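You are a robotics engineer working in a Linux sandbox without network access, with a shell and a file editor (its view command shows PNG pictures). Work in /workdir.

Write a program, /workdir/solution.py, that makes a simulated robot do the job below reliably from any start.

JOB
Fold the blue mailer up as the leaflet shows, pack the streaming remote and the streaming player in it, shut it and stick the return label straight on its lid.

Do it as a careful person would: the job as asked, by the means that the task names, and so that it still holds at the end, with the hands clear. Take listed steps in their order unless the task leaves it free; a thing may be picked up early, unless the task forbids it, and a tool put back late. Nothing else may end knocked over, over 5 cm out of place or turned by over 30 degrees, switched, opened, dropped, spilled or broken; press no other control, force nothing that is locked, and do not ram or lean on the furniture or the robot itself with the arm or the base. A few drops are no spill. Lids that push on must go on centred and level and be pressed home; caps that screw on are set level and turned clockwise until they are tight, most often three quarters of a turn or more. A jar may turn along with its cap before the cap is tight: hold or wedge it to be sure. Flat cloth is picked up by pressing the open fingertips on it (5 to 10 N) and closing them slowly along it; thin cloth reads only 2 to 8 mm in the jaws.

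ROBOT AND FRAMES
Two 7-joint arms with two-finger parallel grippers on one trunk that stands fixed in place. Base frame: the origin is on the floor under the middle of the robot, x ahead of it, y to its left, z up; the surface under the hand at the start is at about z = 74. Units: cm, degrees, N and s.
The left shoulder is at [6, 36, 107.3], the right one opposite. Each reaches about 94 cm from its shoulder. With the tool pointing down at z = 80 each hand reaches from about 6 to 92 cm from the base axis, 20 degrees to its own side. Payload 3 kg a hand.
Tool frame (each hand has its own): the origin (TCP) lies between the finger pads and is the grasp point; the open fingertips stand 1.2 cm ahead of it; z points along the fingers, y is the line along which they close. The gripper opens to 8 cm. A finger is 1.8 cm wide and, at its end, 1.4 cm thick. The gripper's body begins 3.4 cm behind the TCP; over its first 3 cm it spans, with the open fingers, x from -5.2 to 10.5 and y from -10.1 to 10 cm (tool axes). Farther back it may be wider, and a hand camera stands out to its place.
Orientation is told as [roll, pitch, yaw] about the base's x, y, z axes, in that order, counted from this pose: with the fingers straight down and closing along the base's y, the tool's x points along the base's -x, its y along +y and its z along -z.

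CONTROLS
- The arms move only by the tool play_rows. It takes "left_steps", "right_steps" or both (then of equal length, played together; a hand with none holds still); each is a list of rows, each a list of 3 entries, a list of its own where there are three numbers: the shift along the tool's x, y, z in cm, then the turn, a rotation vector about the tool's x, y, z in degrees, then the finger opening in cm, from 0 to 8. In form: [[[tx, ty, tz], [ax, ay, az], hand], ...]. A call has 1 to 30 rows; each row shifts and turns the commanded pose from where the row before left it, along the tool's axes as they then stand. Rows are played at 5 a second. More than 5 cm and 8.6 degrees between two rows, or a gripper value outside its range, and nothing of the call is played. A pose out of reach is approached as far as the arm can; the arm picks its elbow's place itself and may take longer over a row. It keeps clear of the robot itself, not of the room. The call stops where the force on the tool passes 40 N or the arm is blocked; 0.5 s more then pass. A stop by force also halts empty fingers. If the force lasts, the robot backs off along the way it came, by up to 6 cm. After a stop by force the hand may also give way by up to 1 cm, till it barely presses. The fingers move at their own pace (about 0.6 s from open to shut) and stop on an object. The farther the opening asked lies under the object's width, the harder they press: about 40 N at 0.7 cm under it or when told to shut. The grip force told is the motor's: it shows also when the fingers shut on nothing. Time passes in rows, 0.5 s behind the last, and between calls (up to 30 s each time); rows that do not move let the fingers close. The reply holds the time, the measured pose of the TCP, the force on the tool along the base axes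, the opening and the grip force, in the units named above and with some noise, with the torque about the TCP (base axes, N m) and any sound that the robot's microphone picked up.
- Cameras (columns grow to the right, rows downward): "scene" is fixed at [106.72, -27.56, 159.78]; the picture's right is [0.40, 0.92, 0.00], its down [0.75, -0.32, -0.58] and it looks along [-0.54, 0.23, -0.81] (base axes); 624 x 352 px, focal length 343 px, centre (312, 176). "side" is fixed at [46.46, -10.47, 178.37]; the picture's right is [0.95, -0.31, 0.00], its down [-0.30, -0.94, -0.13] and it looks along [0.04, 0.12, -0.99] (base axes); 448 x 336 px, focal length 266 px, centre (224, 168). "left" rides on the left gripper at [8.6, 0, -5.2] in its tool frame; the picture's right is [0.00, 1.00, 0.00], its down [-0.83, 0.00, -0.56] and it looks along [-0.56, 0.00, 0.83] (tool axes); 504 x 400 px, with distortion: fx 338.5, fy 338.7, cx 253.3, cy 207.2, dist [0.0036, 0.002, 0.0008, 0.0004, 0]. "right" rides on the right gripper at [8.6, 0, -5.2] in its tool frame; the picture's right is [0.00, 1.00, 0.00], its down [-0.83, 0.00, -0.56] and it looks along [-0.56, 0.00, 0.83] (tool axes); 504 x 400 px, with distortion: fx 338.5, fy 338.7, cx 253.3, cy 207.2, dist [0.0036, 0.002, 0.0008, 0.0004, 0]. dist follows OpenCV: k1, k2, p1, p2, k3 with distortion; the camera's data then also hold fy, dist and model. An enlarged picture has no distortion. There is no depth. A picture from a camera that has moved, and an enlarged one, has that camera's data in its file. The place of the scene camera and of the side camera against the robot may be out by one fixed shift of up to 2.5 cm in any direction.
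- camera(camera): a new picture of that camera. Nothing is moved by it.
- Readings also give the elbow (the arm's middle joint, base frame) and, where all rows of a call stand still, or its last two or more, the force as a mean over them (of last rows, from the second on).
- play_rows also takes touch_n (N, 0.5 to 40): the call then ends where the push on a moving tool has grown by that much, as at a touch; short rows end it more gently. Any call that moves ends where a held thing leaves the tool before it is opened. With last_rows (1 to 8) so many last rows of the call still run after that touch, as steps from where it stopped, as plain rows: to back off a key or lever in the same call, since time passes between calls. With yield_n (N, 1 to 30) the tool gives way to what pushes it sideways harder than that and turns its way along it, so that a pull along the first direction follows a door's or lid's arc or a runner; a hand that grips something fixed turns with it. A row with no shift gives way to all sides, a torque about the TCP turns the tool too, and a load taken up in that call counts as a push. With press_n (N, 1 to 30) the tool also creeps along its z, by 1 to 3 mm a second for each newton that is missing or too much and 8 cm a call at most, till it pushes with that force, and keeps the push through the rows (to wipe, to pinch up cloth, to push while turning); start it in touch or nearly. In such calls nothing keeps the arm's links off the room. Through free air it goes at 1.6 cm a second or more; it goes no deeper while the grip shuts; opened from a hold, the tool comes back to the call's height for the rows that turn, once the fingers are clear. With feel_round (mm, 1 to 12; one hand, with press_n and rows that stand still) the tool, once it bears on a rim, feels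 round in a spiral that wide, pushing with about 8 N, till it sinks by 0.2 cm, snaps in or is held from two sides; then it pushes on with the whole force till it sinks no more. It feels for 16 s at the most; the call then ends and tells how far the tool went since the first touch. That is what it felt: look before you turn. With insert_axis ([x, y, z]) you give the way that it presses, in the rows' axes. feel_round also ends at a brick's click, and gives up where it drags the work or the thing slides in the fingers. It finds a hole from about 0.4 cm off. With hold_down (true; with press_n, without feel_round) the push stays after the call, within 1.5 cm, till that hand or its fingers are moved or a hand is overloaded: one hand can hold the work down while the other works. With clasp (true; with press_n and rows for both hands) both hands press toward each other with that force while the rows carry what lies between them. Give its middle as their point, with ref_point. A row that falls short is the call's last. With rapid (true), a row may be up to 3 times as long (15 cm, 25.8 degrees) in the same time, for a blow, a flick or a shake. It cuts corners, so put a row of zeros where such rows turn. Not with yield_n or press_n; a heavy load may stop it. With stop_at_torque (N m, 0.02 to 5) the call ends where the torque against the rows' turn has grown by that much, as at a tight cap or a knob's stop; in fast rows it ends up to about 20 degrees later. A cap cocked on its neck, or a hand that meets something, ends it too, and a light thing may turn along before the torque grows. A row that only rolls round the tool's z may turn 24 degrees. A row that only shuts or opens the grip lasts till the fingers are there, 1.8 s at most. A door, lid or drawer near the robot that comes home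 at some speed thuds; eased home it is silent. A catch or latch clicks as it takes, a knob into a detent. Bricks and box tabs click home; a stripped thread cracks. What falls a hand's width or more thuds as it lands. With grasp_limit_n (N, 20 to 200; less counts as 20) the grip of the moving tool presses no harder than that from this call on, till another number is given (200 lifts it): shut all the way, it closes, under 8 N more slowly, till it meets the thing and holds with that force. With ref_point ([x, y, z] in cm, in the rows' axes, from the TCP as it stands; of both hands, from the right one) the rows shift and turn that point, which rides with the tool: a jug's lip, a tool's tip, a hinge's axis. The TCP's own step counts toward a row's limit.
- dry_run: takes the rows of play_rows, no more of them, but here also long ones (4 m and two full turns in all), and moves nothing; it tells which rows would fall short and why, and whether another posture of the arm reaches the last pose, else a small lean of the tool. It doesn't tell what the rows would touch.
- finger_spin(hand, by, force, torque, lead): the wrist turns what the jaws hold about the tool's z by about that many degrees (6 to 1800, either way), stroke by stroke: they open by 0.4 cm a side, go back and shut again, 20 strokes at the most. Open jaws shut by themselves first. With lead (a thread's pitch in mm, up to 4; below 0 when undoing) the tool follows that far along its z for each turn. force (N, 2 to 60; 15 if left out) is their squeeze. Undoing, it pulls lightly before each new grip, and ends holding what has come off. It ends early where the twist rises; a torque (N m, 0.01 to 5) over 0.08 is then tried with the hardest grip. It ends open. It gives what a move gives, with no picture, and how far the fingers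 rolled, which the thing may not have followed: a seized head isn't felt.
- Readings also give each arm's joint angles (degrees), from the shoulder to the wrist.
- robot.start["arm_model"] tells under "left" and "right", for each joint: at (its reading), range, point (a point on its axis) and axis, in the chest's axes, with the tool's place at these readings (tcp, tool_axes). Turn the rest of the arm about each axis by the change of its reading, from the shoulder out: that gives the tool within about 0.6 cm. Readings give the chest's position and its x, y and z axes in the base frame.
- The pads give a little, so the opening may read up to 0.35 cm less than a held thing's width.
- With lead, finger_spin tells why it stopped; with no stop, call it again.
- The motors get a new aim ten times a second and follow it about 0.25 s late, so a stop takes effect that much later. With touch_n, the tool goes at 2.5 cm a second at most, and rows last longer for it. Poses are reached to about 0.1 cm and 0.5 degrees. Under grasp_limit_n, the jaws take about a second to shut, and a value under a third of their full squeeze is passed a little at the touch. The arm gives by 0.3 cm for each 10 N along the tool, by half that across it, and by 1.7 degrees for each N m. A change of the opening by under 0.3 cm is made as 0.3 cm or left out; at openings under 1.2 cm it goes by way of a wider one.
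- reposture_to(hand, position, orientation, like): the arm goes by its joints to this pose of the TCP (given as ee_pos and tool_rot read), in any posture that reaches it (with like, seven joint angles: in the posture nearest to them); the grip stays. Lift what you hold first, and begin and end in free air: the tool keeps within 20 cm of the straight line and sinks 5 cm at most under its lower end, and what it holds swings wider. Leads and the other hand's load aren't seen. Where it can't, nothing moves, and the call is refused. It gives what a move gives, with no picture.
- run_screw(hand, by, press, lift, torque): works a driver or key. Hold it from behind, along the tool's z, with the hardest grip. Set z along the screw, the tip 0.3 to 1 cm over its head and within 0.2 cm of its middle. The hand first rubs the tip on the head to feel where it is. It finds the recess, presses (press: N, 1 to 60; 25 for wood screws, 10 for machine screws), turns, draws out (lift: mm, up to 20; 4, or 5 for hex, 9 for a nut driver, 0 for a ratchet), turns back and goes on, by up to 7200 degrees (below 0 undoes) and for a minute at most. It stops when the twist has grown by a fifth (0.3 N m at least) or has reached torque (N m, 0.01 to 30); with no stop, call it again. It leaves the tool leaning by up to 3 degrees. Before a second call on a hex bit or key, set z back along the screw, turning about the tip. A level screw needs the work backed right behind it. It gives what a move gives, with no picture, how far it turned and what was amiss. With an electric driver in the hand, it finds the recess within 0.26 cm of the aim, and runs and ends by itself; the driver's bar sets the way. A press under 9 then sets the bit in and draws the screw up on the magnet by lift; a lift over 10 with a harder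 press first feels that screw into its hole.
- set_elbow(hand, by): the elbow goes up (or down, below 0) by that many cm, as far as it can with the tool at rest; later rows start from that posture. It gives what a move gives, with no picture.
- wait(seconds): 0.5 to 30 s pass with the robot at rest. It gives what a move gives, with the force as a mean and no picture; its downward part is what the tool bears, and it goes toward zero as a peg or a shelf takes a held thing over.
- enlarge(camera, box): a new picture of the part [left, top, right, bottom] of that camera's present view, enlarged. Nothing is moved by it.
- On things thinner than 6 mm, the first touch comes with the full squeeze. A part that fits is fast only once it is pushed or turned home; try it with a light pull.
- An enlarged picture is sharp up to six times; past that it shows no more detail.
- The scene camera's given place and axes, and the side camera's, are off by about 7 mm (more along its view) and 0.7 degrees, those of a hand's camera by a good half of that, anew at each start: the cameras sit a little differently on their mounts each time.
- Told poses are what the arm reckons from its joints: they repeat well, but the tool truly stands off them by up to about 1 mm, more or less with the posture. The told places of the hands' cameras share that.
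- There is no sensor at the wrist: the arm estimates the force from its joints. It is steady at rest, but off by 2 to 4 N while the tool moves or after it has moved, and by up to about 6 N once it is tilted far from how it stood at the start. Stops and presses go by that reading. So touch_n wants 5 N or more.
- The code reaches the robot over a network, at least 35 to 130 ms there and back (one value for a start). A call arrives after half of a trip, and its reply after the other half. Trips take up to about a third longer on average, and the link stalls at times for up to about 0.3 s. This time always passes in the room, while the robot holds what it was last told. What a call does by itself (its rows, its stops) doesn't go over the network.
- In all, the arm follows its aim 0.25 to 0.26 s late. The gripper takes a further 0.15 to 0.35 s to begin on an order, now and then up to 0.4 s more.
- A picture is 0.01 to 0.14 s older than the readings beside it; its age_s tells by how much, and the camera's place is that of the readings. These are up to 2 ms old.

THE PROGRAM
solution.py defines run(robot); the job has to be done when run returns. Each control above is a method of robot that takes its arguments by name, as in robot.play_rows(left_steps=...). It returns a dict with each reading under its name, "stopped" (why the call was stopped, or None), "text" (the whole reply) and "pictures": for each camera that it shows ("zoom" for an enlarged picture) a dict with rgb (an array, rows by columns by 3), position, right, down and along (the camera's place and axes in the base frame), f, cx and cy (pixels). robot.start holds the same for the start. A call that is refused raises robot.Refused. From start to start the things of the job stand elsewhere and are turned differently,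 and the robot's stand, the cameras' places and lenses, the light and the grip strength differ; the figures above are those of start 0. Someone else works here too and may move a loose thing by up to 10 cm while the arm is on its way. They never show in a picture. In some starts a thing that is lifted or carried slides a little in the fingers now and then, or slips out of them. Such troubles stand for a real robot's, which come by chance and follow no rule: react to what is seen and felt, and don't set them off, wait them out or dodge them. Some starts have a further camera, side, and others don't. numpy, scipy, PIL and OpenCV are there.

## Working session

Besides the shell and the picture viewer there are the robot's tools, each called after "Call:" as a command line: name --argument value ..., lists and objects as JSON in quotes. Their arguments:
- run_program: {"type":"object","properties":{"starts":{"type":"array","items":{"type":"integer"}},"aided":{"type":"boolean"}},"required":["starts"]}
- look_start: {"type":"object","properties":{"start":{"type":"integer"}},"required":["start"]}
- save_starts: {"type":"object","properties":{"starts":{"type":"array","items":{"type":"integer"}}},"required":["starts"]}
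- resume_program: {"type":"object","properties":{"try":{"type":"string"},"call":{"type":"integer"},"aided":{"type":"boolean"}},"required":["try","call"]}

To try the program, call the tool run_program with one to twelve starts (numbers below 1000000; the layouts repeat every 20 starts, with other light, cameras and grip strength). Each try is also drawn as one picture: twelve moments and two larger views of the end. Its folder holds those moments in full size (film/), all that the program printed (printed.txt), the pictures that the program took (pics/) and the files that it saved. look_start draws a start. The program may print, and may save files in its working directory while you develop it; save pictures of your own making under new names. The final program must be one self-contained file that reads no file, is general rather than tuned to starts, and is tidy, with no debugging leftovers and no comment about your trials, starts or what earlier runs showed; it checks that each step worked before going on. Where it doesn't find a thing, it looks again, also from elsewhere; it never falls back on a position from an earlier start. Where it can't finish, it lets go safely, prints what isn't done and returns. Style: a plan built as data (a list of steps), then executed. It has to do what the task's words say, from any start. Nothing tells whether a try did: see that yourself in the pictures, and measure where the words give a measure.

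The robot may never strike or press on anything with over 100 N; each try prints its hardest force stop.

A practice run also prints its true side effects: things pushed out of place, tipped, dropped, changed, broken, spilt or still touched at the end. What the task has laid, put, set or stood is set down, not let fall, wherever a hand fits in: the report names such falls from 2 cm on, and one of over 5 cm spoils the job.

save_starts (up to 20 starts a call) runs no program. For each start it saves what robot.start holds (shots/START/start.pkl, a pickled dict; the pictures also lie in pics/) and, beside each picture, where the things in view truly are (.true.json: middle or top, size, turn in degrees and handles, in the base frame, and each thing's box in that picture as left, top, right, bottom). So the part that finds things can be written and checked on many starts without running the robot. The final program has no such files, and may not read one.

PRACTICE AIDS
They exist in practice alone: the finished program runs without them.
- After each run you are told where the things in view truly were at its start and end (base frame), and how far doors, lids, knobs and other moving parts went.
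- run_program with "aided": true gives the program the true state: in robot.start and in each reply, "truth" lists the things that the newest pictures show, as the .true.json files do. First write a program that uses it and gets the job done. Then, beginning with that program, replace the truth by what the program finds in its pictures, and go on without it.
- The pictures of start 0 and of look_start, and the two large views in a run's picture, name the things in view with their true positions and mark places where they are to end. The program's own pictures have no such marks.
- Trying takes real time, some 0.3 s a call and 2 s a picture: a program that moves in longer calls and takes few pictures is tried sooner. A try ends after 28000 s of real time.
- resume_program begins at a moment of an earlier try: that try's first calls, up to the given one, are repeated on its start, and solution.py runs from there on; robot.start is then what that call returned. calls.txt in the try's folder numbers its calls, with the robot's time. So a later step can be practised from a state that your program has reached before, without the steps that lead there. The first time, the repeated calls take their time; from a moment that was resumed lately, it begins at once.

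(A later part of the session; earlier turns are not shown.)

Call:
run_program --starts '[1100,1201,1307,1408,1509,1612,1715,1816,1917,2018,2110]'

```text
start 1100: the program ran to its end; ended at 1364 s after 600 calls; force stops 2, the hardest at 40 N; side effects: none; picture: runs/106_start1100/film.png
truly, at the start (base frame, cm): blue mailer middle [52.8, 6.0, 74.1], turned -70.0 degrees; streaming remote middle [54.1, 37.2, 74.8], turned 170.0 degrees; blue mailer inside top [53.1, 6.1, 74.3], turned -70.0 degrees; streaming player middle [64.4, 33.2, 74.8], turned 165.0 degrees; return label middle [64.3, -33.9, 81.5], turned -85.0 degrees; blue mailer right inner wall middle [59.3, -11.6, 74.1], turned to 0.0 degrees (shut 90.0, open 0.0); blue mailer right wall top middle [58.2, -8.6, 74.1], turned to 0.0 degrees (shut 90.0, open 0.0); blue mailer right front ear middle [49.0, -7.5, 74.1], turned to -0.0 degrees (shut 90.0, open 0.0); blue mailer right outer wall middle [57.0, -5.5, 74.1], turned to -0.0 degrees (shut 90.0, open 0.0); blue mailer right back ear middle [64.4, -1.8, 74.1], turned to 0.0 degrees (shut 90.0, open 0.0); label feeder middle [68.3, -33.5, 77.7], turned -85.0 degrees; blue mailer front wall middle [45.0, 3.1, 74.1], turned to 0.0 degrees (shut 90.0, open 0.0); blue mailer left inner wall middle [46.2, 23.6, 74.1], turned to 0.0 degrees (shut 90.0, open 0.0); blue mailer left back ear middle [56.5, 19.5, 74.1], turned to 0.0 degrees (shut 90.0, open 0.0); blue mailer left lid wing middle [64.7, 21.5, 74.1], turned to 0.0 degrees (shut 90.0, open 0.0); blue mailer left wall top middle [47.3, 20.6, 74.1], turned to 0.0 degrees (shut 90.0, open 0.0)
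truly, at the end (base frame, cm): blue mailer middle [55.4, 4.8, 74.1], turned -90.0 degrees; streaming remote middle [54.9, 4.8, 75.1], turned 179.0 degrees; blue mailer inside top [55.8, 4.8, 74.3], turned -90.0 degrees; streaming player middle [55.3, 5.2, 76.7], turned -180.0 degrees; return label middle [55.2, 2.9, 80.0], turned -90.0 degrees; bottom letter boxes door middle [74.7, -60.6, 107.0], turned to 0.0 degrees (shut 0.0, open 105.0); label feeder middle [68.2, -33.5, 77.7], turned -85.0 degrees; blue mailer left wall top middle [55.3, 13.8, 80.1], turned to 88.3 degrees (shut 90.0, open 0.0); blue mailer left outer wall middle [55.3, 14.2, 77.1], turned to 89.5 degrees (shut 90.0, open 0.0); blue mailer left front ear middle [52.3, 13.8, 77.0], turned to 89.5 degrees (shut 90.0, open 0.0); blue mailer left lid wing middle [55.4, 12.9, 77.7], turned to 92.4 degrees (shut 90.0, open 0.0); blue mailer left inner wall middle [55.3, 13.5, 77.2], turned to 91.0 degrees (shut 90.0, open 0.0); blue mailer left back ear middle [58.3, 13.9, 76.9], turned to 89.5 degrees (shut 90.0, open 0.0)
truly, parts that move: blue mailer right inner wall turns from 90 (shut) to 0 (open) degrees: 0 at the start, 0 to 118.8 on the way, 91 at the end; blue mailer right wall top turns from 90 (shut) to 0 (open) degrees: 0 at the start, 0 to 94.9 on the way, 88.3 at the end; blue mailer right front ear turns from 90 (shut) to 0 (open) degrees: -0 at the start, -35 to 144.2 on the way, 89.5 at the end; blue mailer right outer wall turns from 90 (shut) to 0 (open) degrees: -0 at the start, -0 to 93.8 on the way, 89.5 at the end; blue mailer right back ear turns from 90 (shut) to 0 (open) degrees: 0 at the start, -1.2 to 172 on the way, 89.5 at the end; blue mailer front wall turns from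 90 (shut) to 0 (open) degrees: 0 at the start, 0 to 152.1 on the way, 89.4 at the end; blue mailer left inner wall turns from 90 (shut) to 0 (open) degrees: 0 at the start, 0 to 114.3 on the way, 91 at the end; blue mailer left back ear turns from 90 (shut) to 0 (open) degrees: 0 at the start, -4.2 to 160.6 on the way, 89.5 at the end
The mailer is folded, packed, shut and labelled.

start 1201: the program ran to its end; ended at 1411 s after 618 calls; force stops 0; side effects: none; picture: runs/106_start1201/film.png
truly, at the start (base frame, cm): blue mailer middle [44.9, 0.5, 74.1], turned -106.0 degrees; streaming remote middle [42.2, 32.7, 74.8], turned -138.0 degrees; blue mailer inside top [45.3, 0.4, 74.3], turned -106.0 degrees; streaming player middle [54.8, 36.5, 74.8], turned -20.0 degrees; return label middle [51.5, -31.8, 81.5], turned -64.0 degrees; label feeder middle [55.1, -30.0, 77.7], turned -64.0 degrees; blue mailer right lid wing middle [58.1, -13.9, 74.1], turned to 0.0 degrees (shut 90.0, open 0.0); blue mailer right back ear middle [49.8, -12.6, 74.1], turned to 0.0 degrees (shut 90.0, open 0.0); blue mailer lid middle [60.9, -3.9, 74.1], turned to -0.0 degrees (shut 90.0, open 0.0); blue mailer left inner wall middle [49.9, 18.6, 74.1], turned to 0.0 degrees (shut 90.0, open 0.0); blue mailer back wall middle [53.0, -1.7, 74.1], turned to -0.0 degrees (shut 90.0, open 0.0); blue mailer tuck flap middle [68.4, -6.0, 74.1], turned to -0.0 degrees (shut 90.0, open 0.0); blue mailer right outer wall middle [41.6, -11.3, 74.1], turned to -0.0 degrees (shut 90.0, open 0.0); blue mailer right wall top middle [40.7, -14.5, 74.1], turned to 0.0 degrees (shut 90.0, open 0.0); blue mailer right inner wall middle [39.9, -17.6, 74.1], turned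 to 0.0 degrees (shut 90.0, open 0.0); blue mailer left wall top middle [49.1, 15.5, 74.1], turned to 0.0 degrees (shut 90.0, open 0.0)
truly, at the end (base frame, cm): blue mailer middle [55.4, 9.9, 74.1], turned -90.0 degrees; streaming remote middle [55.2, 10.4, 75.1], turned 179.0 degrees; blue mailer inside top [55.8, 9.9, 74.3], turned -90.0 degrees; streaming player middle [55.3, 10.2, 76.7], turned 0.0 degrees; return label middle [55.6, 7.9, 80.0], turned -90.0 degrees; bottom letter boxes door middle [64.7, -60.6, 107.0], turned to 0.0 degrees (shut 0.0, open 105.0); label feeder middle [55.1, -30.0, 77.7], turned -64.0 degrees; blue mailer left wall top middle [55.4, 18.9, 80.1], turned to 86.8 degrees (shut 90.0, open 0.0); blue mailer left front ear middle [52.3, 18.9, 77.0], turned to 89.5 degrees (shut 90.0, open 0.0); blue mailer left outer wall middle [55.4, 19.3, 77.1], turned to 89.5 degrees (shut 90.0, open 0.0); blue mailer left lid wing middle [55.5, 18.0, 77.7], turned to 93.2 degrees (shut 90.0, open 0.0); blue mailer left inner wall middle [55.4, 18.6, 77.2], turned to 92.5 degrees (shut 90.0, open 0.0); blue mailer left back ear middle [58.4, 18.9, 76.9], turned to 89.5 degrees (shut 90.0, open 0.0); network plug middle [66.6, -43.8, 74.6], turned 90.0 degrees; blue mailer lid middle [55.4, 9.9, 79.8], turned to 91.5 degrees (shut 90.0, open 0.0); network plug middle [66.6, -48.2, 74.6], turned 90.0 degrees
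truly, parts that move: blue mailer right lid wing turns from 90 (shut) to 0 (open) degrees: 0 at the start, -4.6 to 172 on the way, 92.5 at the end; blue mailer right back ear turns from 90 (shut) to 0 (open) degrees: 0 at the start, -1.2 to 166.8 on the way, 89.5 at the end; blue mailer lid turns from 90 (shut) to 0 (open) degrees: -0 at the start, -99 to 91.5 on the way, 91.5 at the end; blue mailer left inner wall turns from 90 (shut) to 0 (open) degrees: 0 at the start, 0 to 110.2 on the way, 92.5 at the end; blue mailer back wall turns from 90 (shut) to 0 (open) degrees: -0 at the start, -0.4 to 138.7 on the way, 91 at the end; blue mailer tuck flap turns from 90 (shut) to 0 (open) degrees: -0 at the start, -1.2 to 122.2 on the way, 88.1 at the end; blue mailer right outer wall turns from 90 (shut) to 0 (open) degrees: -0 at the start, -0 to 93.1 on the way, 89.6 at the end; blue mailer right wall top turns from 90 (shut) to 0 (open) degrees: 0 at the start, 0 to 94.5 on the way, 81.8 at the end
draw the player aside: the player is not out of the way
The mailer is folded, packed, shut and labelled.

start 1307: the program ran to its end; ended at 1356 s after 593 calls; force stops 1, the hardest at 40 N; side effects: none; picture: runs/106_start1307/film.png
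truly, at the start (base frame, cm): blue mailer middle [53.7, -3.8, 74.1], turned -103.0 degrees; streaming remote middle [53.0, 31.3, 74.8], turned 104.0 degrees; blue mailer inside top [54.1, -3.9, 74.3], turned -103.0 degrees; streaming player middle [68.0, 20.6, 74.8], turned -133.0 degrees; return label middle [64.5, -38.7, 81.5], turned -74.0 degrees; blue mailer right inner wall middle [49.4, -22.1, 74.1], turned to 0.0 degrees (shut 90.0, open 0.0); blue mailer right wall top middle [50.1, -18.9, 74.1], turned to 0.0 degrees (shut 90.0, open 0.0); blue mailer right outer wall middle [50.9, -15.7, 74.1], turned to -0.0 degrees (shut 90.0, open 0.0); blue mailer right front ear middle [43.1, -12.9, 74.1], turned to -0.0 degrees (shut 90.0, open 0.0); blue mailer right back ear middle [59.1, -16.7, 74.1], turned to 0.0 degrees (shut 90.0, open 0.0); blue mailer left inner wall middle [58.1, 14.5, 74.1], turned to 0.0 degrees (shut 90.0, open 0.0); blue mailer left wall top middle [57.3, 11.4, 74.1], turned to 0.0 degrees (shut 90.0, open 0.0); blue mailer left outer wall middle [56.6, 8.2, 74.1], turned to -0.0 degrees (shut 90.0, open 0.0); label feeder middle [68.3, -37.6, 77.7], turned -74.0 degrees; blue mailer right lid wing middle [67.5, -17.7, 74.1], turned to 0.0 degrees (shut 90.0, open 0.0); blue mailer left front ear middle [48.4, 9.2, 74.1], turned to -0.0 degrees (shut 90.0, open 0.0)
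truly, at the end (base frame, cm): blue mailer middle [54.8, 1.6, 74.1], turned -90.0 degrees; streaming remote middle [54.5, 2.1, 75.1], turned -180.0 degrees; streaming player middle [54.7, 2.0, 76.7], turned -179.0 degrees; return label middle [54.7, -0.5, 80.0], turned -90.0 degrees; bottom letter boxes door middle [74.7, -65.6, 107.0], turned to 0.0 degrees (shut 0.0, open 105.0); label feeder middle [68.3, -37.6, 77.7], turned -74.0 degrees; blue mailer left wall top middle [54.8, 10.6, 80.1], turned to 82.4 degrees (shut 90.0, open 0.0); blue mailer right wall top middle [54.8, -7.5, 80.1], turned to 89.3 degrees (shut 90.0, open 0.0); blue mailer left outer wall middle [54.8, 10.9, 77.1], turned to 89.6 degrees (shut 90.0, open 0.0); blue mailer left front ear middle [51.8, 10.6, 77.0], turned to 89.5 degrees (shut 90.0, open 0.0); blue mailer left lid wing middle [54.9, 9.7, 77.7], turned to 92.5 degrees (shut 90.0, open 0.0); blue mailer left inner wall middle [54.8, 10.2, 77.2], turned to 96.9 degrees (shut 90.0, open 0.0); blue mailer left back ear middle [57.8, 10.6, 76.9], turned to 89.5 degrees (shut 90.0, open 0.0)
truly, parts that move: blue mailer right inner wall turns from 90 (shut) to 0 (open) degrees: 0 at the start, 0 to 112.1 on the way, 90 at the end; blue mailer right wall top turns from 90 (shut) to 0 (open) degrees: 0 at the start, 0 to 95.5 on the way, 89.3 at the end; blue mailer right outer wall turns from 90 (shut) to 0 (open) degrees: -0 at the start, -0 to 93.4 on the way, 89.5 at the end; blue mailer right front ear turns from 90 (shut) to 0 (open) degrees: -0 at the start, -35.6 to 148.7 on the way, 89.5 at the end; blue mailer right back ear turns from 90 (shut) to 0 (open) degrees: 0 at the start, -1.2 to 166.2 on the way, 89.5 at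 the end; blue mailer left inner wall turns from 90 (shut) to 0 (open) degrees: 0 at the start, 0 to 104.9 on the way, 96.9 at the end; blue mailer left wall top turns from 90 (shut) to 0 (open) degrees: 0 at the start, -0.3 to 99.5 on the way, 82.4 at the end; blue mailer left outer wall turns from 90 (shut) to 0 (open) degrees: -0 at the start, -0.2 to 90.4 on the way, 89.6 at the end
The mailer is folded, packed, shut and labelled.

start 1408: the program ran to its end; ended at 1301 s after 577 calls; force stops 0; side effects: none; picture: runs/106_start1408/film.png
truly, at the start (base frame, cm): blue mailer middle [57.3, -11.6, 74.1], turned -51.0 degrees; streaming remote middle [54.0, 29.2, 74.8], turned -96.0 degrees; blue mailer inside top [57.6, -11.4, 74.3], turned -51.0 degrees; streaming player middle [64.3, 16.0, 74.8], turned -5.0 degrees; return label middle [63.4, -43.9, 81.5], turned -93.0 degrees; blue mailer front wall middle [50.8, -16.8, 74.1], turned to 0.0 degrees (shut 90.0, open 0.0); blue mailer right front ear middle [58.0, -25.6, 74.1], turned to -0.0 degrees (shut 90.0, open 0.0); blue mailer left front ear middle [43.8, -7.9, 74.1], turned to -0.0 degrees (shut 90.0, open 0.0); blue mailer right outer wall middle [65.0, -21.2, 74.1], turned to -0.0 degrees (shut 90.0, open 0.0); blue mailer right wall top middle [67.0, -23.8, 74.1], turned to 0.0 degrees (shut 90.0, open 0.0); label feeder middle [67.4, -44.1, 77.7], turned -93.0 degrees; blue mailer right inner wall middle [69.0, -26.3, 74.1], turned to 0.0 degrees (shut 90.0, open 0.0); blue mailer left outer wall middle [49.6, -2.0, 74.1], turned to -0.0 degrees (shut 90.0, open 0.0); blue mailer left inner wall middle [45.5, 3.1, 74.1], turned to 0.0 degrees (shut 90.0, open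 0.0); blue mailer left back ear middle [56.6, 2.4, 74.1], turned to 0.0 degrees (shut 90.0, open 0.0); blue mailer left lid wing middle [63.7, 6.8, 74.1], turned to 0.0 degrees (shut 90.0, open 0.0)
truly, at the end (base frame, cm): blue mailer middle [55.4, -0.7, 74.1], turned -89.0 degrees; streaming remote middle [55.4, 0.2, 75.1], turned -179.0 degrees; blue mailer inside top [55.8, -0.7, 74.3], turned -89.0 degrees; streaming player middle [55.5, -0.6, 76.7], turned 2.0 degrees; return label middle [55.3, -2.6, 80.0], turned -88.0 degrees; label feeder middle [67.4, -44.1, 77.7], turned -93.0 degrees; blue mailer right wall top middle [55.6, -9.7, 80.1], turned to 90.0 degrees (shut 90.0, open 0.0); blue mailer left wall top middle [55.2, 8.3, 80.1], turned to 81.1 degrees (shut 90.0, open 0.0); blue mailer right front ear middle [52.5, -9.7, 77.0], turned to 89.5 degrees (shut 90.0, open 0.0); blue mailer right outer wall middle [55.6, -10.0, 77.1], turned to 89.5 degrees (shut 90.0, open 0.0); blue mailer right lid wing middle [55.7, -8.8, 77.7], turned to 93.1 degrees (shut 90.0, open 0.0); blue mailer right inner wall middle [55.6, -9.3, 77.2], turned to 89.3 degrees (shut 90.0, open 0.0); blue mailer left outer wall middle [55.2, 8.7, 77.1], turned to 89.6 degrees (shut 90.0, open 0.0)
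truly, parts that move: blue mailer front wall turns from 90 (shut) to 0 (open) degrees: 0 at the start, 0 to 151.9 on the way, 89.4 at the end; blue mailer right front ear turns from 90 (shut) to 0 (open) degrees: -0 at the start, -35.5 to 146.1 on the way, 89.5 at the end; blue mailer left front ear turns from 90 (shut) to 0 (open) degrees: -0 at the start, -35.5 to 141.4 on the way, 89.5 at the end; blue mailer right outer wall turns from 90 (shut) to 0 (open) degrees: -0 at the start, -0.2 to 93.6 on the way, 89.5 at the end; blue mailer right wall top turns from 90 (shut) to 0 (open) degrees: 0 at the start, 0 to 94.6 on the way, 90 at the end; blue mailer right inner wall turns from 90 (shut) to 0 (open) degrees: 0 at the start, 0 to 115.2 on the way, 89.3 at the end; blue mailer left outer wall turns from 90 (shut) to 0 (open) degrees: -0 at the start, -0.2 to 90.4 on the way, 89.6 at the end; blue mailer left inner wall turns from 90 (shut) to 0 (open) degrees: 0 at the start, 0 to 113.9 on the way, 98.1 at the end
The mailer is folded, packed, shut and labelled.

start 1509: the program ran to its end; ended at 1087 s after 500 calls; force stops 2, the hardest at 42 N; side effects: none; picture: runs/106_start1509/film.png
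truly, at the start (base frame, cm): blue mailer middle [47.2, -4.2, 74.1], turned -74.0 degrees; streaming remote middle [53.3, 32.3, 74.8], turned -76.0 degrees; blue mailer inside top [47.6, -4.1, 74.3], turned -74.0 degrees; streaming player middle [66.3, 29.8, 74.8], turned 176.0 degrees; return label middle [52.6, -38.7, 81.5], turned -112.0 degrees; blue mailer left lid wing middle [60.3, 10.3, 74.1], turned to 0.0 degrees (shut 90.0, open 0.0); blue mailer right outer wall middle [50.5, -16.0, 74.1], turned to -0.0 degrees (shut 90.0, open 0.0); blue mailer right back ear middle [58.2, -12.9, 74.1], turned to 0.0 degrees (shut 90.0, open 0.0); blue mailer right wall top middle [51.4, -19.2, 74.1], turned to 0.0 degrees (shut 90.0, open 0.0); blue mailer right inner wall middle [52.3, -22.3, 74.1], turned to 0.0 degrees (shut 90.0, open 0.0); blue mailer left back ear middle [52.0, 9.0, 74.1], turned to 0.0 degrees (shut 90.0, open 0.0); blue mailer left inner wall middle [42.0, 13.9, 74.1], turned to 0.0 degrees (shut 90.0, open 0.0); blue mailer right front ear middle [42.4, -17.4, 74.1], turned to -0.0 degrees (shut 90.0, open 0.0); blue mailer back wall middle [55.2, -1.9, 74.1], turned to -0.0 degrees (shut 90.0, open 0.0); blue mailer right lid wing middle [66.0, -9.6, 74.1], turned to 0.0 degrees (shut 90.0, open 0.0); blue mailer left wall top middle [42.9, 10.8, 74.1], turned to 0.0 degrees (shut 90.0, open 0.0)
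truly, at the end (base frame, cm): blue mailer middle [55.3, 0.3, 74.1], turned -88.0 degrees; streaming remote middle [42.7, 52.9, 74.8], turned 0.0 degrees; blue mailer inside top [55.7, 0.3, 74.3], turned -88.0 degrees; streaming player middle [54.1, 44.2, 74.8], turned 176.0 degrees; return label middle [52.6, -38.7, 81.5], turned -112.0 degrees; label feeder middle [56.4, -40.3, 77.7], turned -112.0 degrees; bottom letter boxes door middle [69.7, -65.6, 107.0], turned to 0.0 degrees (shut 0.0, open 105.0); blue mailer left lid wing middle [60.8, 10.9, 85.3], turned to 0.0 degrees (shut 90.0, open 0.0); blue mailer right lid wing middle [61.7, -9.8, 85.3], turned to -1.4 degrees (shut 90.0, open 0.0); blue mailer left inner wall middle [54.6, 17.8, 77.6], turned to -0.1 degrees (shut 90.0, open 0.0); blue mailer tuck flap middle [61.7, 0.6, 93.1], turned to -1.0 degrees (shut 90.0, open 0.0); blue mailer left wall top middle [54.7, 15.7, 75.1], turned to 41.5 degrees (shut 90.0, open 0.0); blue mailer right wall top middle [55.7, -8.7, 80.1], turned to 81.1 degrees (shut 90.0, open 0.0); blue mailer left front ear middle [51.8, 9.8, 77.0], turned to 74.1 degrees (shut 90.0, open 0.0); blue mailer right front ear middle [52.7, -8.8, 77.0], turned to 89.5 degrees (shut 90.0, open 0.0); blue mailer right outer wall middle [55.7, -9.1, 77.1], turned to 89.6 degrees (shut 90.0, open 0.0)
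truly, parts that move: blue mailer left lid wing turns from 90 (shut) to 0 (open) degrees: 0 at the start, 0 to 0 on the way, 0 at the end; blue mailer right outer wall turns from 90 (shut) to 0 (open) degrees: -0 at the start, -0 to 93.5 on the way, 89.6 at the end; blue mailer right back ear turns from 90 (shut) to 0 (open) degrees: 0 at the start, -1.2 to 170.7 on the way, 89.5 at the end; blue mailer right wall top turns from 90 (shut) to 0 (open) degrees: 0 at the start, 0 to 94.8 on the way, 81.1 at the end; blue mailer right inner wall turns from 90 (shut) to 0 (open) degrees: 0 at the start, 0 to 110.9 on the way, 98.1 at the end; blue mailer left back ear turns from 90 (shut) to 0 (open) degrees: 0 at the start, -1.2 to 163.3 on the way, 85 at the end; blue mailer left inner wall turns from 90 (shut) to 0 (open) degrees: 0 at the start, -0.1 to 6.1 on the way, -0.1 at the end; blue mailer right front ear turns from 90 (shut) to 0 (open) degrees: -0 at the start, -35.8 to 147 on the way, 89.5 at the end
raise the left side wall: the crease ('outer', 1) stands at 11 degrees
raise the left side wall: the crease ('outer', 1) stands at 10 degrees
raise the left side wall: the crease ('outer', 1) stands at 9 degrees
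raise the left side wall: the crease ('outer', 1) stands at 10 degrees
Not done: raise the left side wall; roll the left inner wall in and lock it; fold the left wing in; fold the right wing in; fold the tuck flap in; pack the remote; pack the player; bring the lid over; tuck the lid in; press the lid home; lay the label on the lid; press the label on; have the label straight and wholly on the lid

start 1612: the program ran to its end; ended at 1368 s after 588 calls; force stops 1, the hardest at 47 N; side effects: none; picture: runs/106_start1612/film.png
truly, at the start (base frame, cm): blue mailer middle [55.3, -5.3, 74.1], turned -87.0 degrees; streaming remote middle [47.3, 25.4, 74.8], turned -68.0 degrees; blue mailer inside top [55.7, -5.3, 74.3], turned -87.0 degrees; streaming player middle [65.1, 24.0, 74.8], turned -109.0 degrees; return label middle [59.4, -44.0, 81.5], turned -78.0 degrees; blue mailer right wall top middle [56.1, -20.9, 74.1], turned to 0.0 degrees (shut 90.0, open 0.0); blue mailer right inner wall middle [56.2, -24.1, 74.1], turned to 0.0 degrees (shut 90.0, open 0.0); blue mailer right outer wall middle [55.9, -17.6, 74.1], turned to -0.0 degrees (shut 90.0, open 0.0); blue mailer left inner wall middle [54.3, 13.5, 74.1], turned to 0.0 degrees (shut 90.0, open 0.0); blue mailer right back ear middle [64.1, -16.3, 74.1], turned to 0.0 degrees (shut 90.0, open 0.0); blue mailer left wall top middle [54.5, 10.2, 74.1], turned to 0.0 degrees (shut 90.0, open 0.0); blue mailer right front ear middle [47.7, -17.1, 74.1], turned to -0.0 degrees (shut 90.0, open 0.0); blue mailer left outer wall middle [54.7, 6.9, 74.1], turned to -0.0 degrees (shut 90.0, open 0.0); blue mailer right lid wing middle [72.4, -14.8, 74.1], turned to 0.0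 degrees (shut 90.0, open 0.0); blue mailer left back ear middle [62.9, 6.4, 74.1], turned to 0.0 degrees (shut 90.0, open 0.0); label feeder middle [63.4, -43.1, 77.7], turned -78.0 degrees
truly, at the end (base frame, cm): blue mailer middle [56.1, -0.6, 74.1], turned -88.0 degrees; streaming remote middle [55.7, -0.4, 75.1], turned 1.0 degrees; blue mailer inside top [56.5, -0.6, 74.3], turned -88.0 degrees; streaming player middle [56.0, -0.1, 76.7], turned -179.0 degrees; return label middle [56.2, -2.8, 80.0], turned -88.0 degrees; label feeder middle [63.4, -43.1, 77.7], turned -78.0 degrees; bottom letter boxes door middle [69.7, -70.6, 107.0], turned to 0.0 degrees (shut 0.0, open 105.0); blue mailer right wall top middle [56.4, -9.7, 80.1], turned to 88.8 degrees (shut 90.0, open 0.0); blue mailer left wall top middle [55.9, 8.4, 80.0], turned to 91.6 degrees (shut 90.0, open 0.0); blue mailer right front ear middle [53.3, -9.7, 77.0], turned to 89.5 degrees (shut 90.0, open 0.0); blue mailer right outer wall middle [56.4, -10.0, 77.1], turned to 89.5 degrees (shut 90.0, open 0.0); blue mailer right lid wing middle [56.4, -8.8, 77.7], turned to 90.9 degrees (shut 90.0, open 0.0); teal t-shirt middle [78.0, 43.3, 78.1], its own corners (two of the hem, then the upper outer ends) [[84.4, 43.3, 74.6], [78.3, 43.1, 74.6], [74.5, 52.7, 74.6], [83.0, 35.2, 74.6]], the middle of its top edge [70.4, 46.2, 75.1], 18% lying open; blue mailer right inner wall middle [56.4, -9.3, 77.2], turned to 90.5 degrees (shut 90.0, open 0.0); blue mailer left outer wall middle [55.9, 8.7, 77.1], turned to 89.5 degrees (shut 90.0, open 0.0)
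truly, parts that move: blue mailer right wall top turns from 90 (shut) to 0 (open) degrees: 0 at the start, 0 to 98.1 on the way, 88.8 at the end; blue mailer right inner wall turns from 90 (shut) to 0 (open) degrees: 0 at the start, 0 to 116.3 on the way, 90.5 at the end; blue mailer right outer wall turns from 90 (shut) to 0 (open) degrees: -0 at the start, -0 to 93.4 on the way, 89.5 at the end; blue mailer left inner wall turns from 90 (shut) to 0 (open) degrees: 0 at the start, 0 to 116.4 on the way, 87.7 at the end; blue mailer right back ear turns from 90 (shut) to 0 (open) degrees: 0 at the start, -1.2 to 169.1 on the way, 89.5 at the end; blue mailer left wall top turns from 90 (shut) to 0 (open) degrees: 0 at the start, -0.2 to 99.4 on the way, 91.6 at the end; blue mailer right front ear turns from 90 (shut) to 0 (open) degrees: -0 at the start, -42.7 to 144.3 on the way, 89.5 at the end; blue mailer left outer wall turns from 90 (shut) to 0 (open) degrees: -0 at the start, -0 to 90.4 on the way, 89.5 at the end
The mailer is folded, packed, shut and labelled.

start 1715: the program ran to its end; ended at 1400 s after 630 calls; force stops 2, the hardest at 54 N; side effects: none; picture: runs/106_start1715/film.png
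truly, at the start (base frame, cm): blue mailer middle [55.8, -1.7, 74.1], turned -49.0 degrees; streaming remote middle [53.1, 38.0, 74.8], turned -94.0 degrees; blue mailer inside top [56.1, -1.4, 74.3], turned -49.0 degrees; streaming player middle [66.1, 33.1, 74.8], turned -21.0 degrees; return label middle [57.3, -29.0, 81.5], turned -105.0 degrees; label feeder middle [61.2, -30.1, 77.7], turned -105.0 degrees; blue mailer right front ear middle [57.0, -15.6, 74.1], turned to -0.0 degrees (shut 90.0, open 0.0); blue mailer front wall middle [49.5, -7.1, 74.1], turned to 0.0 degrees (shut 90.0, open 0.0); blue mailer right outer wall middle [63.8, -11.0, 74.1], turned to -0.0 degrees (shut 90.0, open 0.0); blue mailer right wall top middle [65.9, -13.5, 74.1], turned to 0.0 degrees (shut 90.0, open 0.0); blue mailer right inner wall middle [68.0, -15.9, 74.1], turned to 0.0 degrees (shut 90.0, open 0.0); blue mailer left lid wing middle [61.6, 17.0, 74.1], turned to 0.0 degrees (shut 90.0, open 0.0); blue mailer left back ear middle [54.6, 12.3, 74.1], turned to 0.0 degrees (shut 90.0, open 0.0); blue mailer left inner wall middle [43.5, 12.6, 74.1], turned to 0.0 degrees (shut 90.0, open 0.0); blue mailer left front ear middle [42.1, 1.6, 74.1], turned to -0.0 degrees (shut 90.0, open 0.0); blue mailer left wall top middle [45.6, 10.1, 74.1], turned to 0.0 degrees (shut 90.0, open 0.0)
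truly, at the end (base frame, cm): blue mailer middle [55.0, 10.0, 74.1], turned -90.0 degrees; streaming remote middle [54.9, 10.2, 75.1], turned 179.0 degrees; blue mailer inside top [55.4, 10.0, 74.3], turned -90.0 degrees; streaming player middle [55.0, 10.8, 76.7], turned 0.0 degrees; return label middle [55.0, 7.8, 80.0], turned -91.0 degrees; blue mailer left wall top middle [55.1, 19.1, 80.0], turned to 90.8 degrees (shut 90.0, open 0.0); label feeder middle [61.2, -30.1, 77.7], turned -105.0 degrees; blue mailer left front ear middle [52.0, 19.1, 77.0], turned to 89.5 degrees (shut 90.0, open 0.0); blue mailer left outer wall middle [55.1, 19.4, 77.1], turned to 89.5 degrees (shut 90.0, open 0.0); blue mailer left lid wing middle [55.2, 18.1, 77.7], turned to 92.8 degrees (shut 90.0, open 0.0); blue mailer left inner wall middle [55.1, 18.7, 77.1], turned to 88.5 degrees (shut 90.0, open 0.0); blue mailer left back ear middle [58.0, 19.0, 76.9], turned to 89.5 degrees (shut 90.0, open 0.0); blue mailer lid middle [55.1, 10.0, 79.8], turned to 91.5 degrees (shut 90.0, open 0.0); blue mailer front wall middle [49.6, 10.1, 77.1], turned to 89.4 degrees (shut 90.0, open 0.0); blue mailer tuck flap middle [49.9, 10.1, 77.0], turned to 88.1 degrees (shut 90.0, open 0.0); network plug middle [71.6, -43.8, 74.6], turned 90.0 degrees
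truly, parts that move: blue mailer right front ear turns from 90 (shut) to 0 (open) degrees: -0 at the start, -33.9 to 145 on the way, 89.5 at the end; blue mailer front wall turns from 90 (shut) to 0 (open) degrees: 0 at the start, 0 to 151.6 on the way, 89.4 at the end; blue mailer right outer wall turns from 90 (shut) to 0 (open) degrees: -0 at the start, -0 to 93.4 on the way, 89.5 at the end; blue mailer right wall top turns from 90 (shut) to 0 (open) degrees: 0 at the start, 0 to 94.5 on the way, 84.8 at the end; blue mailer right inner wall turns from 90 (shut) to 0 (open) degrees: 0 at the start, 0 to 112.3 on the way, 94.5 at the end; blue mailer left lid wing turns from 90 (shut) to 0 (open) degrees: 0 at the start, 0 to 172 on the way, 92.8 at the end; blue mailer left back ear turns from 90 (shut) to 0 (open) degrees: 0 at the start, -5 to 165 on the way, 89.5 at the end; blue mailer left inner wall turns from 90 (shut) to 0 (open) degrees: 0 at the start, 0 to 105 on the way, 88.5 at the end
pack the player: the player is not in the fingers
The mailer is folded, packed, shut and labelled.

start 1816: the program ran to its end; ended at 1495 s after 638 calls; force stops 1, the hardest at 44 N; side effects: none; picture: runs/106_start1816/film.png
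truly, at the start (base frame, cm): blue mailer middle [46.4, -9.3, 74.1], turned -82.0 degrees; streaming remote middle [42.2, 25.8, 74.8], turned 11.0 degrees; blue mailer inside top [46.8, -9.3, 74.3], turned -82.0 degrees; streaming player middle [54.9, 20.8, 74.8], turned 103.0 degrees; return label middle [44.9, -43.5, 81.5], turned -88.0 degrees; blue mailer left inner wall middle [43.8, 9.3, 74.1], turned to 0.0 degrees (shut 90.0, open 0.0); blue mailer left wall top middle [44.3, 6.1, 74.1], turned to 0.0 degrees (shut 90.0, open 0.0); blue mailer left back ear middle [53.0, 3.0, 74.1], turned to 0.0 degrees (shut 90.0, open 0.0); blue mailer left outer wall middle [44.7, 2.9, 74.1], turned to -0.0 degrees (shut 90.0, open 0.0); blue mailer left lid wing middle [61.4, 3.2, 74.1], turned to 0.0 degrees (shut 90.0, open 0.0); label feeder middle [49.0, -43.4, 77.7], turned -88.0 degrees; blue mailer left front ear middle [36.7, 0.8, 74.1], turned to -0.0 degrees (shut 90.0, open 0.0); blue mailer back wall middle [54.7, -8.2, 74.1], turned to -0.0 degrees (shut 90.0, open 0.0); blue mailer right inner wall middle [48.9, -28.0, 74.1], turned to 0.0 degrees (shut 90.0, open 0.0); blue mailer lid middle [62.8, -7.1, 74.1], turned to -0.0 degrees (shut 90.0, open 0.0); blue mailer right wall top middle [48.5, -24.8, 74.1], turned to 0.0 degrees (shut 90.0, open 0.0)
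truly, at the end (base frame, cm): blue mailer middle [55.6, -0.3, 74.1], turned -90.0 degrees; streaming remote middle [55.2, 0.1, 75.1], turned 0.0 degrees; blue mailer inside top [56.0, -0.3, 74.3], turned -90.0 degrees; streaming player middle [55.4, 0.1, 76.7], turned -180.0 degrees; return label middle [55.8, -2.5, 80.0], turned -89.0 degrees; label feeder middle [49.0, -43.4, 77.7], turned -88.0 degrees; teal t-shirt middle [73.0, 43.3, 78.1], its own corners (two of the hem, then the upper outer ends) [[79.4, 43.3, 74.6], [73.3, 43.1, 74.6], [69.5, 52.7, 74.6], [78.0, 35.2, 74.6]], the middle of its top edge [65.4, 46.2, 75.1], 18% lying open; blue mailer right wall top middle [55.6, -9.3, 80.0], turned to 93.4 degrees (shut 90.0, open 0.0); blue mailer left wall top middle [55.5, 8.7, 80.1], turned to 85.6 degrees (shut 90.0, open 0.0); blue mailer right outer wall middle [55.6, -9.6, 77.1], turned to 89.5 degrees (shut 90.0, open 0.0); blue mailer right front ear middle [52.5, -9.3, 77.0], turned to 89.5 degrees (shut 90.0, open 0.0); network plug middle [66.6, -53.8, 74.6], turned 90.0 degrees; blue mailer right lid wing middle [55.7, -8.4, 77.7], turned to 92.1 degrees (shut 90.0, open 0.0); blue mailer left outer wall middle [55.5, 9.1, 77.1], turned to 89.5 degrees (shut 90.0, open 0.0); blue mailer left front ear middle [52.5, 8.7, 77.0], turned to 89.5 degrees (shut 90.0, open 0.0); blue mailer right inner wall middle [55.6, -8.9, 77.1], turned to 85.9 degrees (shut 90.0, open 0.0)
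truly, parts that move: blue mailer left inner wall turns from 90 (shut) to 0 (open) degrees: 0 at the start, 0 to 113 on the way, 93.7 at the end; blue mailer left wall top turns from 90 (shut) to 0 (open) degrees: 0 at the start, -0.3 to 98.5 on the way, 85.6 at the end; blue mailer left back ear turns from 90 (shut) to 0 (open) degrees: 0 at the start, -4.2 to 165.7 on the way, 89.5 at the end; blue mailer left outer wall turns from 90 (shut) to 0 (open) degrees: -0 at the start, -0 to 90.4 on the way, 89.5 at the end; blue mailer left lid wing turns from 90 (shut) to 0 (open) degrees: 0 at the start, 0 to 172 on the way, 91.6 at the end; blue mailer left front ear turns from 90 (shut) to 0 (open) degrees: -0 at the start, -46.4 to 145.5 on the way, 89.5 at the end; blue mailer back wall turns from 90 (shut) to 0 (open) degrees: -0 at the start, -0.3 to 138.2 on the way, 91 at the end; blue mailer right inner wall turns from 90 (shut) to 0 (open) degrees: 0 at the start, 0 to 117.2 on the way, 85.9 at the end
crease the front wall: the mailer is not to be made out
crease the front wall: the mailer is not to be made out
The mailer is folded, packed, shut and labelled.

start 1917: the program ran to its end; ended at 1092 s after 500 calls; force stops 1, the hardest at 40 N; side effects: none; picture: runs/106_start1917/film.png
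truly, at the start (base frame, cm): blue mailer middle [43.7, -13.6, 74.2], turned -36.0 degrees; streaming remote middle [38.3, 25.6, 74.8], turned -79.0 degrees; blue mailer inside top [43.9, -13.2, 74.3], turned -36.0 degrees; streaming player middle [52.9, 30.4, 74.8], turned 9.0 degrees; return label middle [42.5, -34.2, 81.5], turned -107.0 degrees; blue mailer tuck flap middle [57.8, 6.3, 74.1], turned to 0.0 degrees (shut 90.0, open 0.0); blue mailer left lid wing middle [44.9, 6.0, 74.2], turned to 0.0 degrees (shut 90.0, open 0.0); blue mailer right inner wall middle [59.0, -24.5, 74.2], turned to 0.0 degrees (shut 90.0, open 0.0); blue mailer right wall top middle [56.4, -22.6, 74.2], turned to 0.0 degrees (shut 90.0, open 0.0); blue mailer lid middle [53.3, -0.1, 74.2], turned to 0.0 degrees (shut 90.0, open 0.0); label feeder middle [46.4, -35.4, 77.7], turned -107.0 degrees; blue mailer right outer wall middle [53.7, -20.7, 74.2], turned to -0.0 degrees (shut 90.0, open 0.0); blue mailer right front ear middle [48.1, -26.9, 74.2], turned to -0.0 degrees (shut 90.0, open 0.0); blue mailer right back ear middle [57.7, -13.5, 74.2], turned to -0.0 degrees (shut 90.0, open 0.0); blue mailer left back ear middle [39.2, -0.3, 74.2], turned to 0.0 degrees (shut 90.0, open 0.0); blue mailer back wall middle [48.5, -6.8, 74.2], turned to -0.0 degrees (shut 90.0, open 0.0)
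truly, at the end (base frame, cm): blue mailer middle [52.5, 0.2, 74.1], turned -89.0 degrees; streaming remote middle [37.5, 52.9, 74.8], turned 0.0 degrees; blue mailer inside top [52.9, 0.2, 74.3], turned -89.0 degrees; streaming player middle [44.3, 44.2, 74.8], turned 9.0 degrees; return label middle [42.5, -34.2, 81.5], turned -107.0 degrees; label feeder middle [46.4, -35.4, 77.7], turned -107.0 degrees; blue mailer left lid wing middle [58.2, 10.7, 85.3], turned to 0.1 degrees (shut 90.0, open 0.0); blue mailer right lid wing middle [58.6, -10.1, 85.3], turned to -1.4 degrees (shut 90.0, open 0.0); blue mailer left inner wall middle [52.2, 17.8, 77.5], turned to -0.1 degrees (shut 90.0, open 0.0); teal t-shirt middle [67.9, 48.3, 78.1], its own corners (two of the hem, then the upper outer ends) [[74.4, 48.3, 74.6], [68.3, 48.1, 74.6], [64.5, 57.7, 74.6], [73.0, 40.2, 74.6]], the middle of its top edge [60.4, 51.2, 75.1], 18% lying open; network plug middle [61.6, -48.8, 74.6], turned 90.0 degrees; blue mailer tuck flap middle [58.8, 0.3, 93.1], turned to -1.2 degrees (shut 90.0, open 0.0); blue mailer right wall top middle [52.6, -8.8, 80.1], turned to 82.1 degrees (shut 90.0, open 0.0); blue mailer left wall top middle [52.3, 15.6, 75.1], turned to 41.4 degrees (shut 90.0, open 0.0); network plug middle [61.6, -53.2, 74.6], turned 90.0 degrees; blue mailer left front ear middle [49.2, 9.8, 77.0], turned to 73.7 degrees (shut 90.0, open 0.0)
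truly, parts that move: blue mailer tuck flap turns from 90 (shut) to 0 (open) degrees: 0 at the start, -1.3 to 7.1 on the way, -1.2 at the end; blue mailer left lid wing turns from 90 (shut) to 0 (open) degrees: 0 at the start, 0 to 0.2 on the way, 0.1 at the end; blue mailer right inner wall turns from 90 (shut) to 0 (open) degrees: 0 at the start, 0 to 114.2 on the way, 97.5 at the end; blue mailer right wall top turns from 90 (shut) to 0 (open) degrees: 0 at the start, 0 to 94 on the way, 82.1 at the end; blue mailer lid turns from 90 (shut) to 0 (open) degrees: 0 at the start, -14.1 to 20.9 on the way, -0.8 at the end; blue mailer right outer wall turns from 90 (shut) to 0 (open) degrees: -0 at the start, -0 to 93.6 on the way, 89.6 at the end; blue mailer right front ear turns from 90 (shut) to 0 (open) degrees: -0 at the start, -37.4 to 146.5 on the way, 89.5 at the end; blue mailer right back ear turns from 90 (shut) to 0 (open) degrees: -0 at the start, -1.2 to 166.4 on the way, 89.5 at the end
raise the left side wall: the crease ('outer', 1) stands at 10 degrees
raise the left side wall: the crease ('outer', 1) stands at 9 degrees
raise the left side wall: the crease ('outer', 1) stands at 10 degrees
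raise the left side wall: the crease ('outer', 1) stands at 9 degrees
Not done: raise the left side wall; roll the left inner wall in and lock it; fold the left wing in; fold the right wing in; fold the tuck flap in; pack the remote; pack the player; bring the lid over; tuck the lid in; press the lid home; lay the label on the lid; press the label on; have the label straight and wholly on the lid

start 2018: the program ran to its end; ended at 1320 s after 582 calls; force stops 2, the hardest at 40 N; side effects: none; picture: runs/106_start2018/film.png
truly, at the start (base frame, cm): blue mailer middle [54.7, -3.6, 74.1], turned -98.0 degrees; streaming remote middle [57.0, 30.5, 74.8], turned -122.0 degrees; blue mailer inside top [55.1, -3.6, 74.3], turned -98.0 degrees; streaming player middle [71.0, 26.7, 74.8], turned -38.0 degrees; return label middle [62.1, -34.3, 81.5], turned -100.0 degrees; blue mailer right inner wall middle [52.0, -22.2, 74.1], turned to 0.0 degrees (shut 90.0, open 0.0); blue mailer right wall top middle [52.4, -19.0, 74.1], turned to 0.0 degrees (shut 90.0, open 0.0); blue mailer right outer wall middle [52.9, -15.8, 74.1], turned to -0.0 degrees (shut 90.0, open 0.0); blue mailer right back ear middle [61.2, -16.0, 74.1], turned to 0.0 degrees (shut 90.0, open 0.0); blue mailer right front ear middle [44.9, -13.7, 74.1], turned to -0.0 degrees (shut 90.0, open 0.0); label feeder middle [66.1, -35.1, 77.7], turned -100.0 degrees; blue mailer right lid wing middle [69.6, -16.2, 74.1], turned to 0.0 degrees (shut 90.0, open 0.0); blue mailer back wall middle [62.9, -4.8, 74.1], turned to -0.0 degrees (shut 90.0, open 0.0); blue mailer front wall middle [46.4, -2.4, 74.1], turned to 0.0 degrees (shut 90.0, open 0.0); blue mailer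 lid middle [71.0, -5.9, 74.1], turned to -0.0 degrees (shut 90.0, open 0.0); blue mailer left inner wall middle [57.3, 15.0, 74.1], turned to 0.0 degrees (shut 90.0, open 0.0)
truly, at the end (base frame, cm): blue mailer middle [56.2, 3.8, 74.1], turned -91.0 degrees; streaming remote middle [56.0, 4.5, 75.1], turned 179.0 degrees; blue mailer inside top [56.6, 3.8, 74.3], turned -91.0 degrees; streaming player middle [56.1, 4.6, 76.7], turned -1.0 degrees; return label middle [55.9, 1.9, 80.0], turned -90.0 degrees; label feeder middle [66.0, -35.1, 77.7], turned -100.0 degrees; bottom letter boxes door middle [74.7, -65.6, 107.0], turned to 0.0 degrees (shut 0.0, open 105.0); blue mailer left wall top middle [56.3, 12.9, 80.1], turned to 90.3 degrees (shut 90.0, open 0.0); blue mailer left front ear middle [53.3, 12.9, 77.0], turned to 89.5 degrees (shut 90.0, open 0.0); blue mailer left outer wall middle [56.3, 13.2, 77.1], turned to 89.5 degrees (shut 90.0, open 0.0); blue mailer left lid wing middle [56.4, 11.9, 77.7], turned to 93.4 degrees (shut 90.0, open 0.0); blue mailer left inner wall middle [56.3, 12.5, 77.1], turned to 89.0 degrees (shut 90.0, open 0.0); blue mailer left back ear middle [59.3, 12.8, 76.9], turned to 89.5 degrees (shut 90.0, open 0.0)
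truly, parts that move: blue mailer right inner wall turns from 90 (shut) to 0 (open) degrees: 0 at the start, 0 to 117.9 on the way, 96.1 at the end; blue mailer right wall top turns from 90 (shut) to 0 (open) degrees: 0 at the start, 0 to 94.7 on the way, 83.2 at the end; blue mailer right outer wall turns from 90 (shut) to 0 (open) degrees: -0 at the start, -0.1 to 93.6 on the way, 89.6 at the end; blue mailer right back ear turns from 90 (shut) to 0 (open) degrees: 0 at the start, -1.2 to 165.8 on the way, 89.5 at the end; blue mailer right front ear turns from 90 (shut) to 0 (open) degrees: -0 at the start, -39.2 to 146.9 on the way, 89.5 at the end; blue mailer right lid wing turns from 90 (shut) to 0 (open) degrees: 0 at the start, -5.2 to 172 on the way, 93 at the end; blue mailer back wall turns from 90 (shut) to 0 (open) degrees: -0 at the start, -0.4 to 138.4 on the way, 91 at the end; blue mailer front wall turns from 90 (shut) to 0 (open) degrees: 0 at the start, 0 to 153.1 on the way, 89.4 at the end
The mailer is folded, packed, shut and labelled.

start 2110: the program ran to its end; ended at 1436 s after 615 calls; force stops 3, the hardest at 40 N; side effects: none; picture: runs/106_start2110/film.png
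truly, at the start (base frame, cm): blue mailer middle [43.6, -6.7, 74.1], turned -123.0 degrees; streaming remote middle [37.6, 30.5, 74.8], turned 105.0 degrees; blue mailer inside top [43.9, -6.9, 74.3], turned -123.0 degrees; streaming player middle [52.0, 26.8, 74.8], turned -85.0 degrees; return label middle [46.1, -36.0, 81.5], turned -105.0 degrees; label feeder middle [50.0, -37.1, 77.7], turned -105.0 degrees; bottom letter boxes door middle [59.7, -60.6, 107.0], turned to 0.0 degrees (shut 0.0, open 105.0); blue mailer right lid wing middle [52.0, -24.4, 74.1], turned to 0.0 degrees (shut 90.0, open 0.0); blue mailer tuck flap middle [64.1, -19.9, 74.1], turned to -0.0 degrees (shut 90.0, open 0.0); network plug middle [61.6, -43.8, 74.6], turned 90.0 degrees; blue mailer lid middle [57.5, -15.6, 74.1], turned to -0.0 degrees (shut 90.0, open 0.0); teal t-shirt middle [67.9, 53.3, 78.1], its own corners (two of the hem, then the upper outer ends) [[74.4, 53.3, 74.6], [68.3, 53.1, 74.6], [64.5, 62.7, 74.6], [73.0, 45.2, 74.6]], the middle of its top edge [60.4, 56.2, 75.1], 18% lying open; network plug middle [61.6, -48.2, 74.6], turned 90.0 degrees; blue mailer right back ear middle [44.4, -20.7, 74.1], turned to 0.0 degrees (shut 90.0, open 0.0); blue network lead middle [74.8, -46.0, 74.3]; blue mailer back wall middle [50.6, -11.2, 74.1], turned to -0.0 degrees (shut 90.0, open 0.0)
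truly, at the end (base frame, cm): blue mailer middle [52.9, 2.9, 74.1], turned -90.0 degrees; streaming remote middle [52.7, 3.4, 75.1], turned 180.0 degrees; blue mailer inside top [53.3, 2.9, 74.3], turned -90.0 degrees; streaming player middle [52.9, 3.7, 76.7], turned 0.0 degrees; return label middle [52.6, 0.8, 80.0], turned -89.0 degrees; bottom letter boxes door middle [59.7, -60.6, 107.0], turned to 0.0 degrees (shut 0.0, open 105.0); label feeder middle [50.0, -37.1, 77.7], turned -105.0 degrees; network plug middle [61.6, -43.8, 74.6], turned 90.0 degrees; blue mailer left wall top middle [53.0, 11.9, 80.1], turned to 88.0 degrees (shut 90.0, open 0.0); network plug middle [61.6, -48.2, 74.6], turned 90.0 degrees; teal t-shirt middle [67.9, 53.3, 78.1], its own corners (two of the hem, then the upper outer ends) [[74.4, 53.3, 74.6], [68.3, 53.1, 74.6], [64.5, 62.7, 74.6], [73.0, 45.2, 74.6]], the middle of its top edge [60.4, 56.2, 75.1], 18% lying open; blue mailer left outer wall middle [53.0, 12.2, 77.1], turned to 89.5 degrees (shut 90.0, open 0.0); blue mailer left front ear middle [49.9, 11.9, 77.0], turned to 89.5 degrees (shut 90.0, open 0.0); blue mailer left lid wing middle [53.1, 11.0, 77.7], turned to 92.1 degrees (shut 90.0, open 0.0); blue mailer left inner wall middle [53.0, 11.5, 77.2], turned to 91.3 degrees (shut 90.0, open 0.0); power plug middle [61.8, -53.8, 74.5], turned 90.0 degrees
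truly, parts that move: bottom letter boxes door turns from 0 (shut) to 105 (open) degrees: 0 at the start, 0 to 0 on the way, 0 at the end; blue mailer right lid wing turns from 90 (shut) to 0 (open) degrees: 0 at the start, -5.6 to 172 on the way, 91.5 at the end; blue mailer tuck flap turns from 90 (shut) to 0 (open) degrees: -0 at the start, -1.2 to 119.5 on the way, 88.1 at the end; blue mailer lid turns from 90 (shut) to 0 (open) degrees: -0 at the start, -100 to 91.5 on the way, 91.5 at the end; blue mailer right back ear turns from 90 (shut) to 0 (open) degrees: 0 at the start, -1.3 to 167.1 on the way, 89.5 at the end; blue mailer back wall turns from 90 (shut) to 0 (open) degrees: -0 at the start, -0.2 to 137.5 on the way, 91 at the end; blue mailer right inner wall turns from 90 (shut) to 0 (open) degrees: 0 at the start, 0 to 116.6 on the way, 93.2 at the end; blue mailer front wall turns from 90 (shut) to 0 (open) degrees: 0 at the start, 0 to 153.1 on the way, 89.4 at the end
The mailer is folded, packed, shut and labelled.
```

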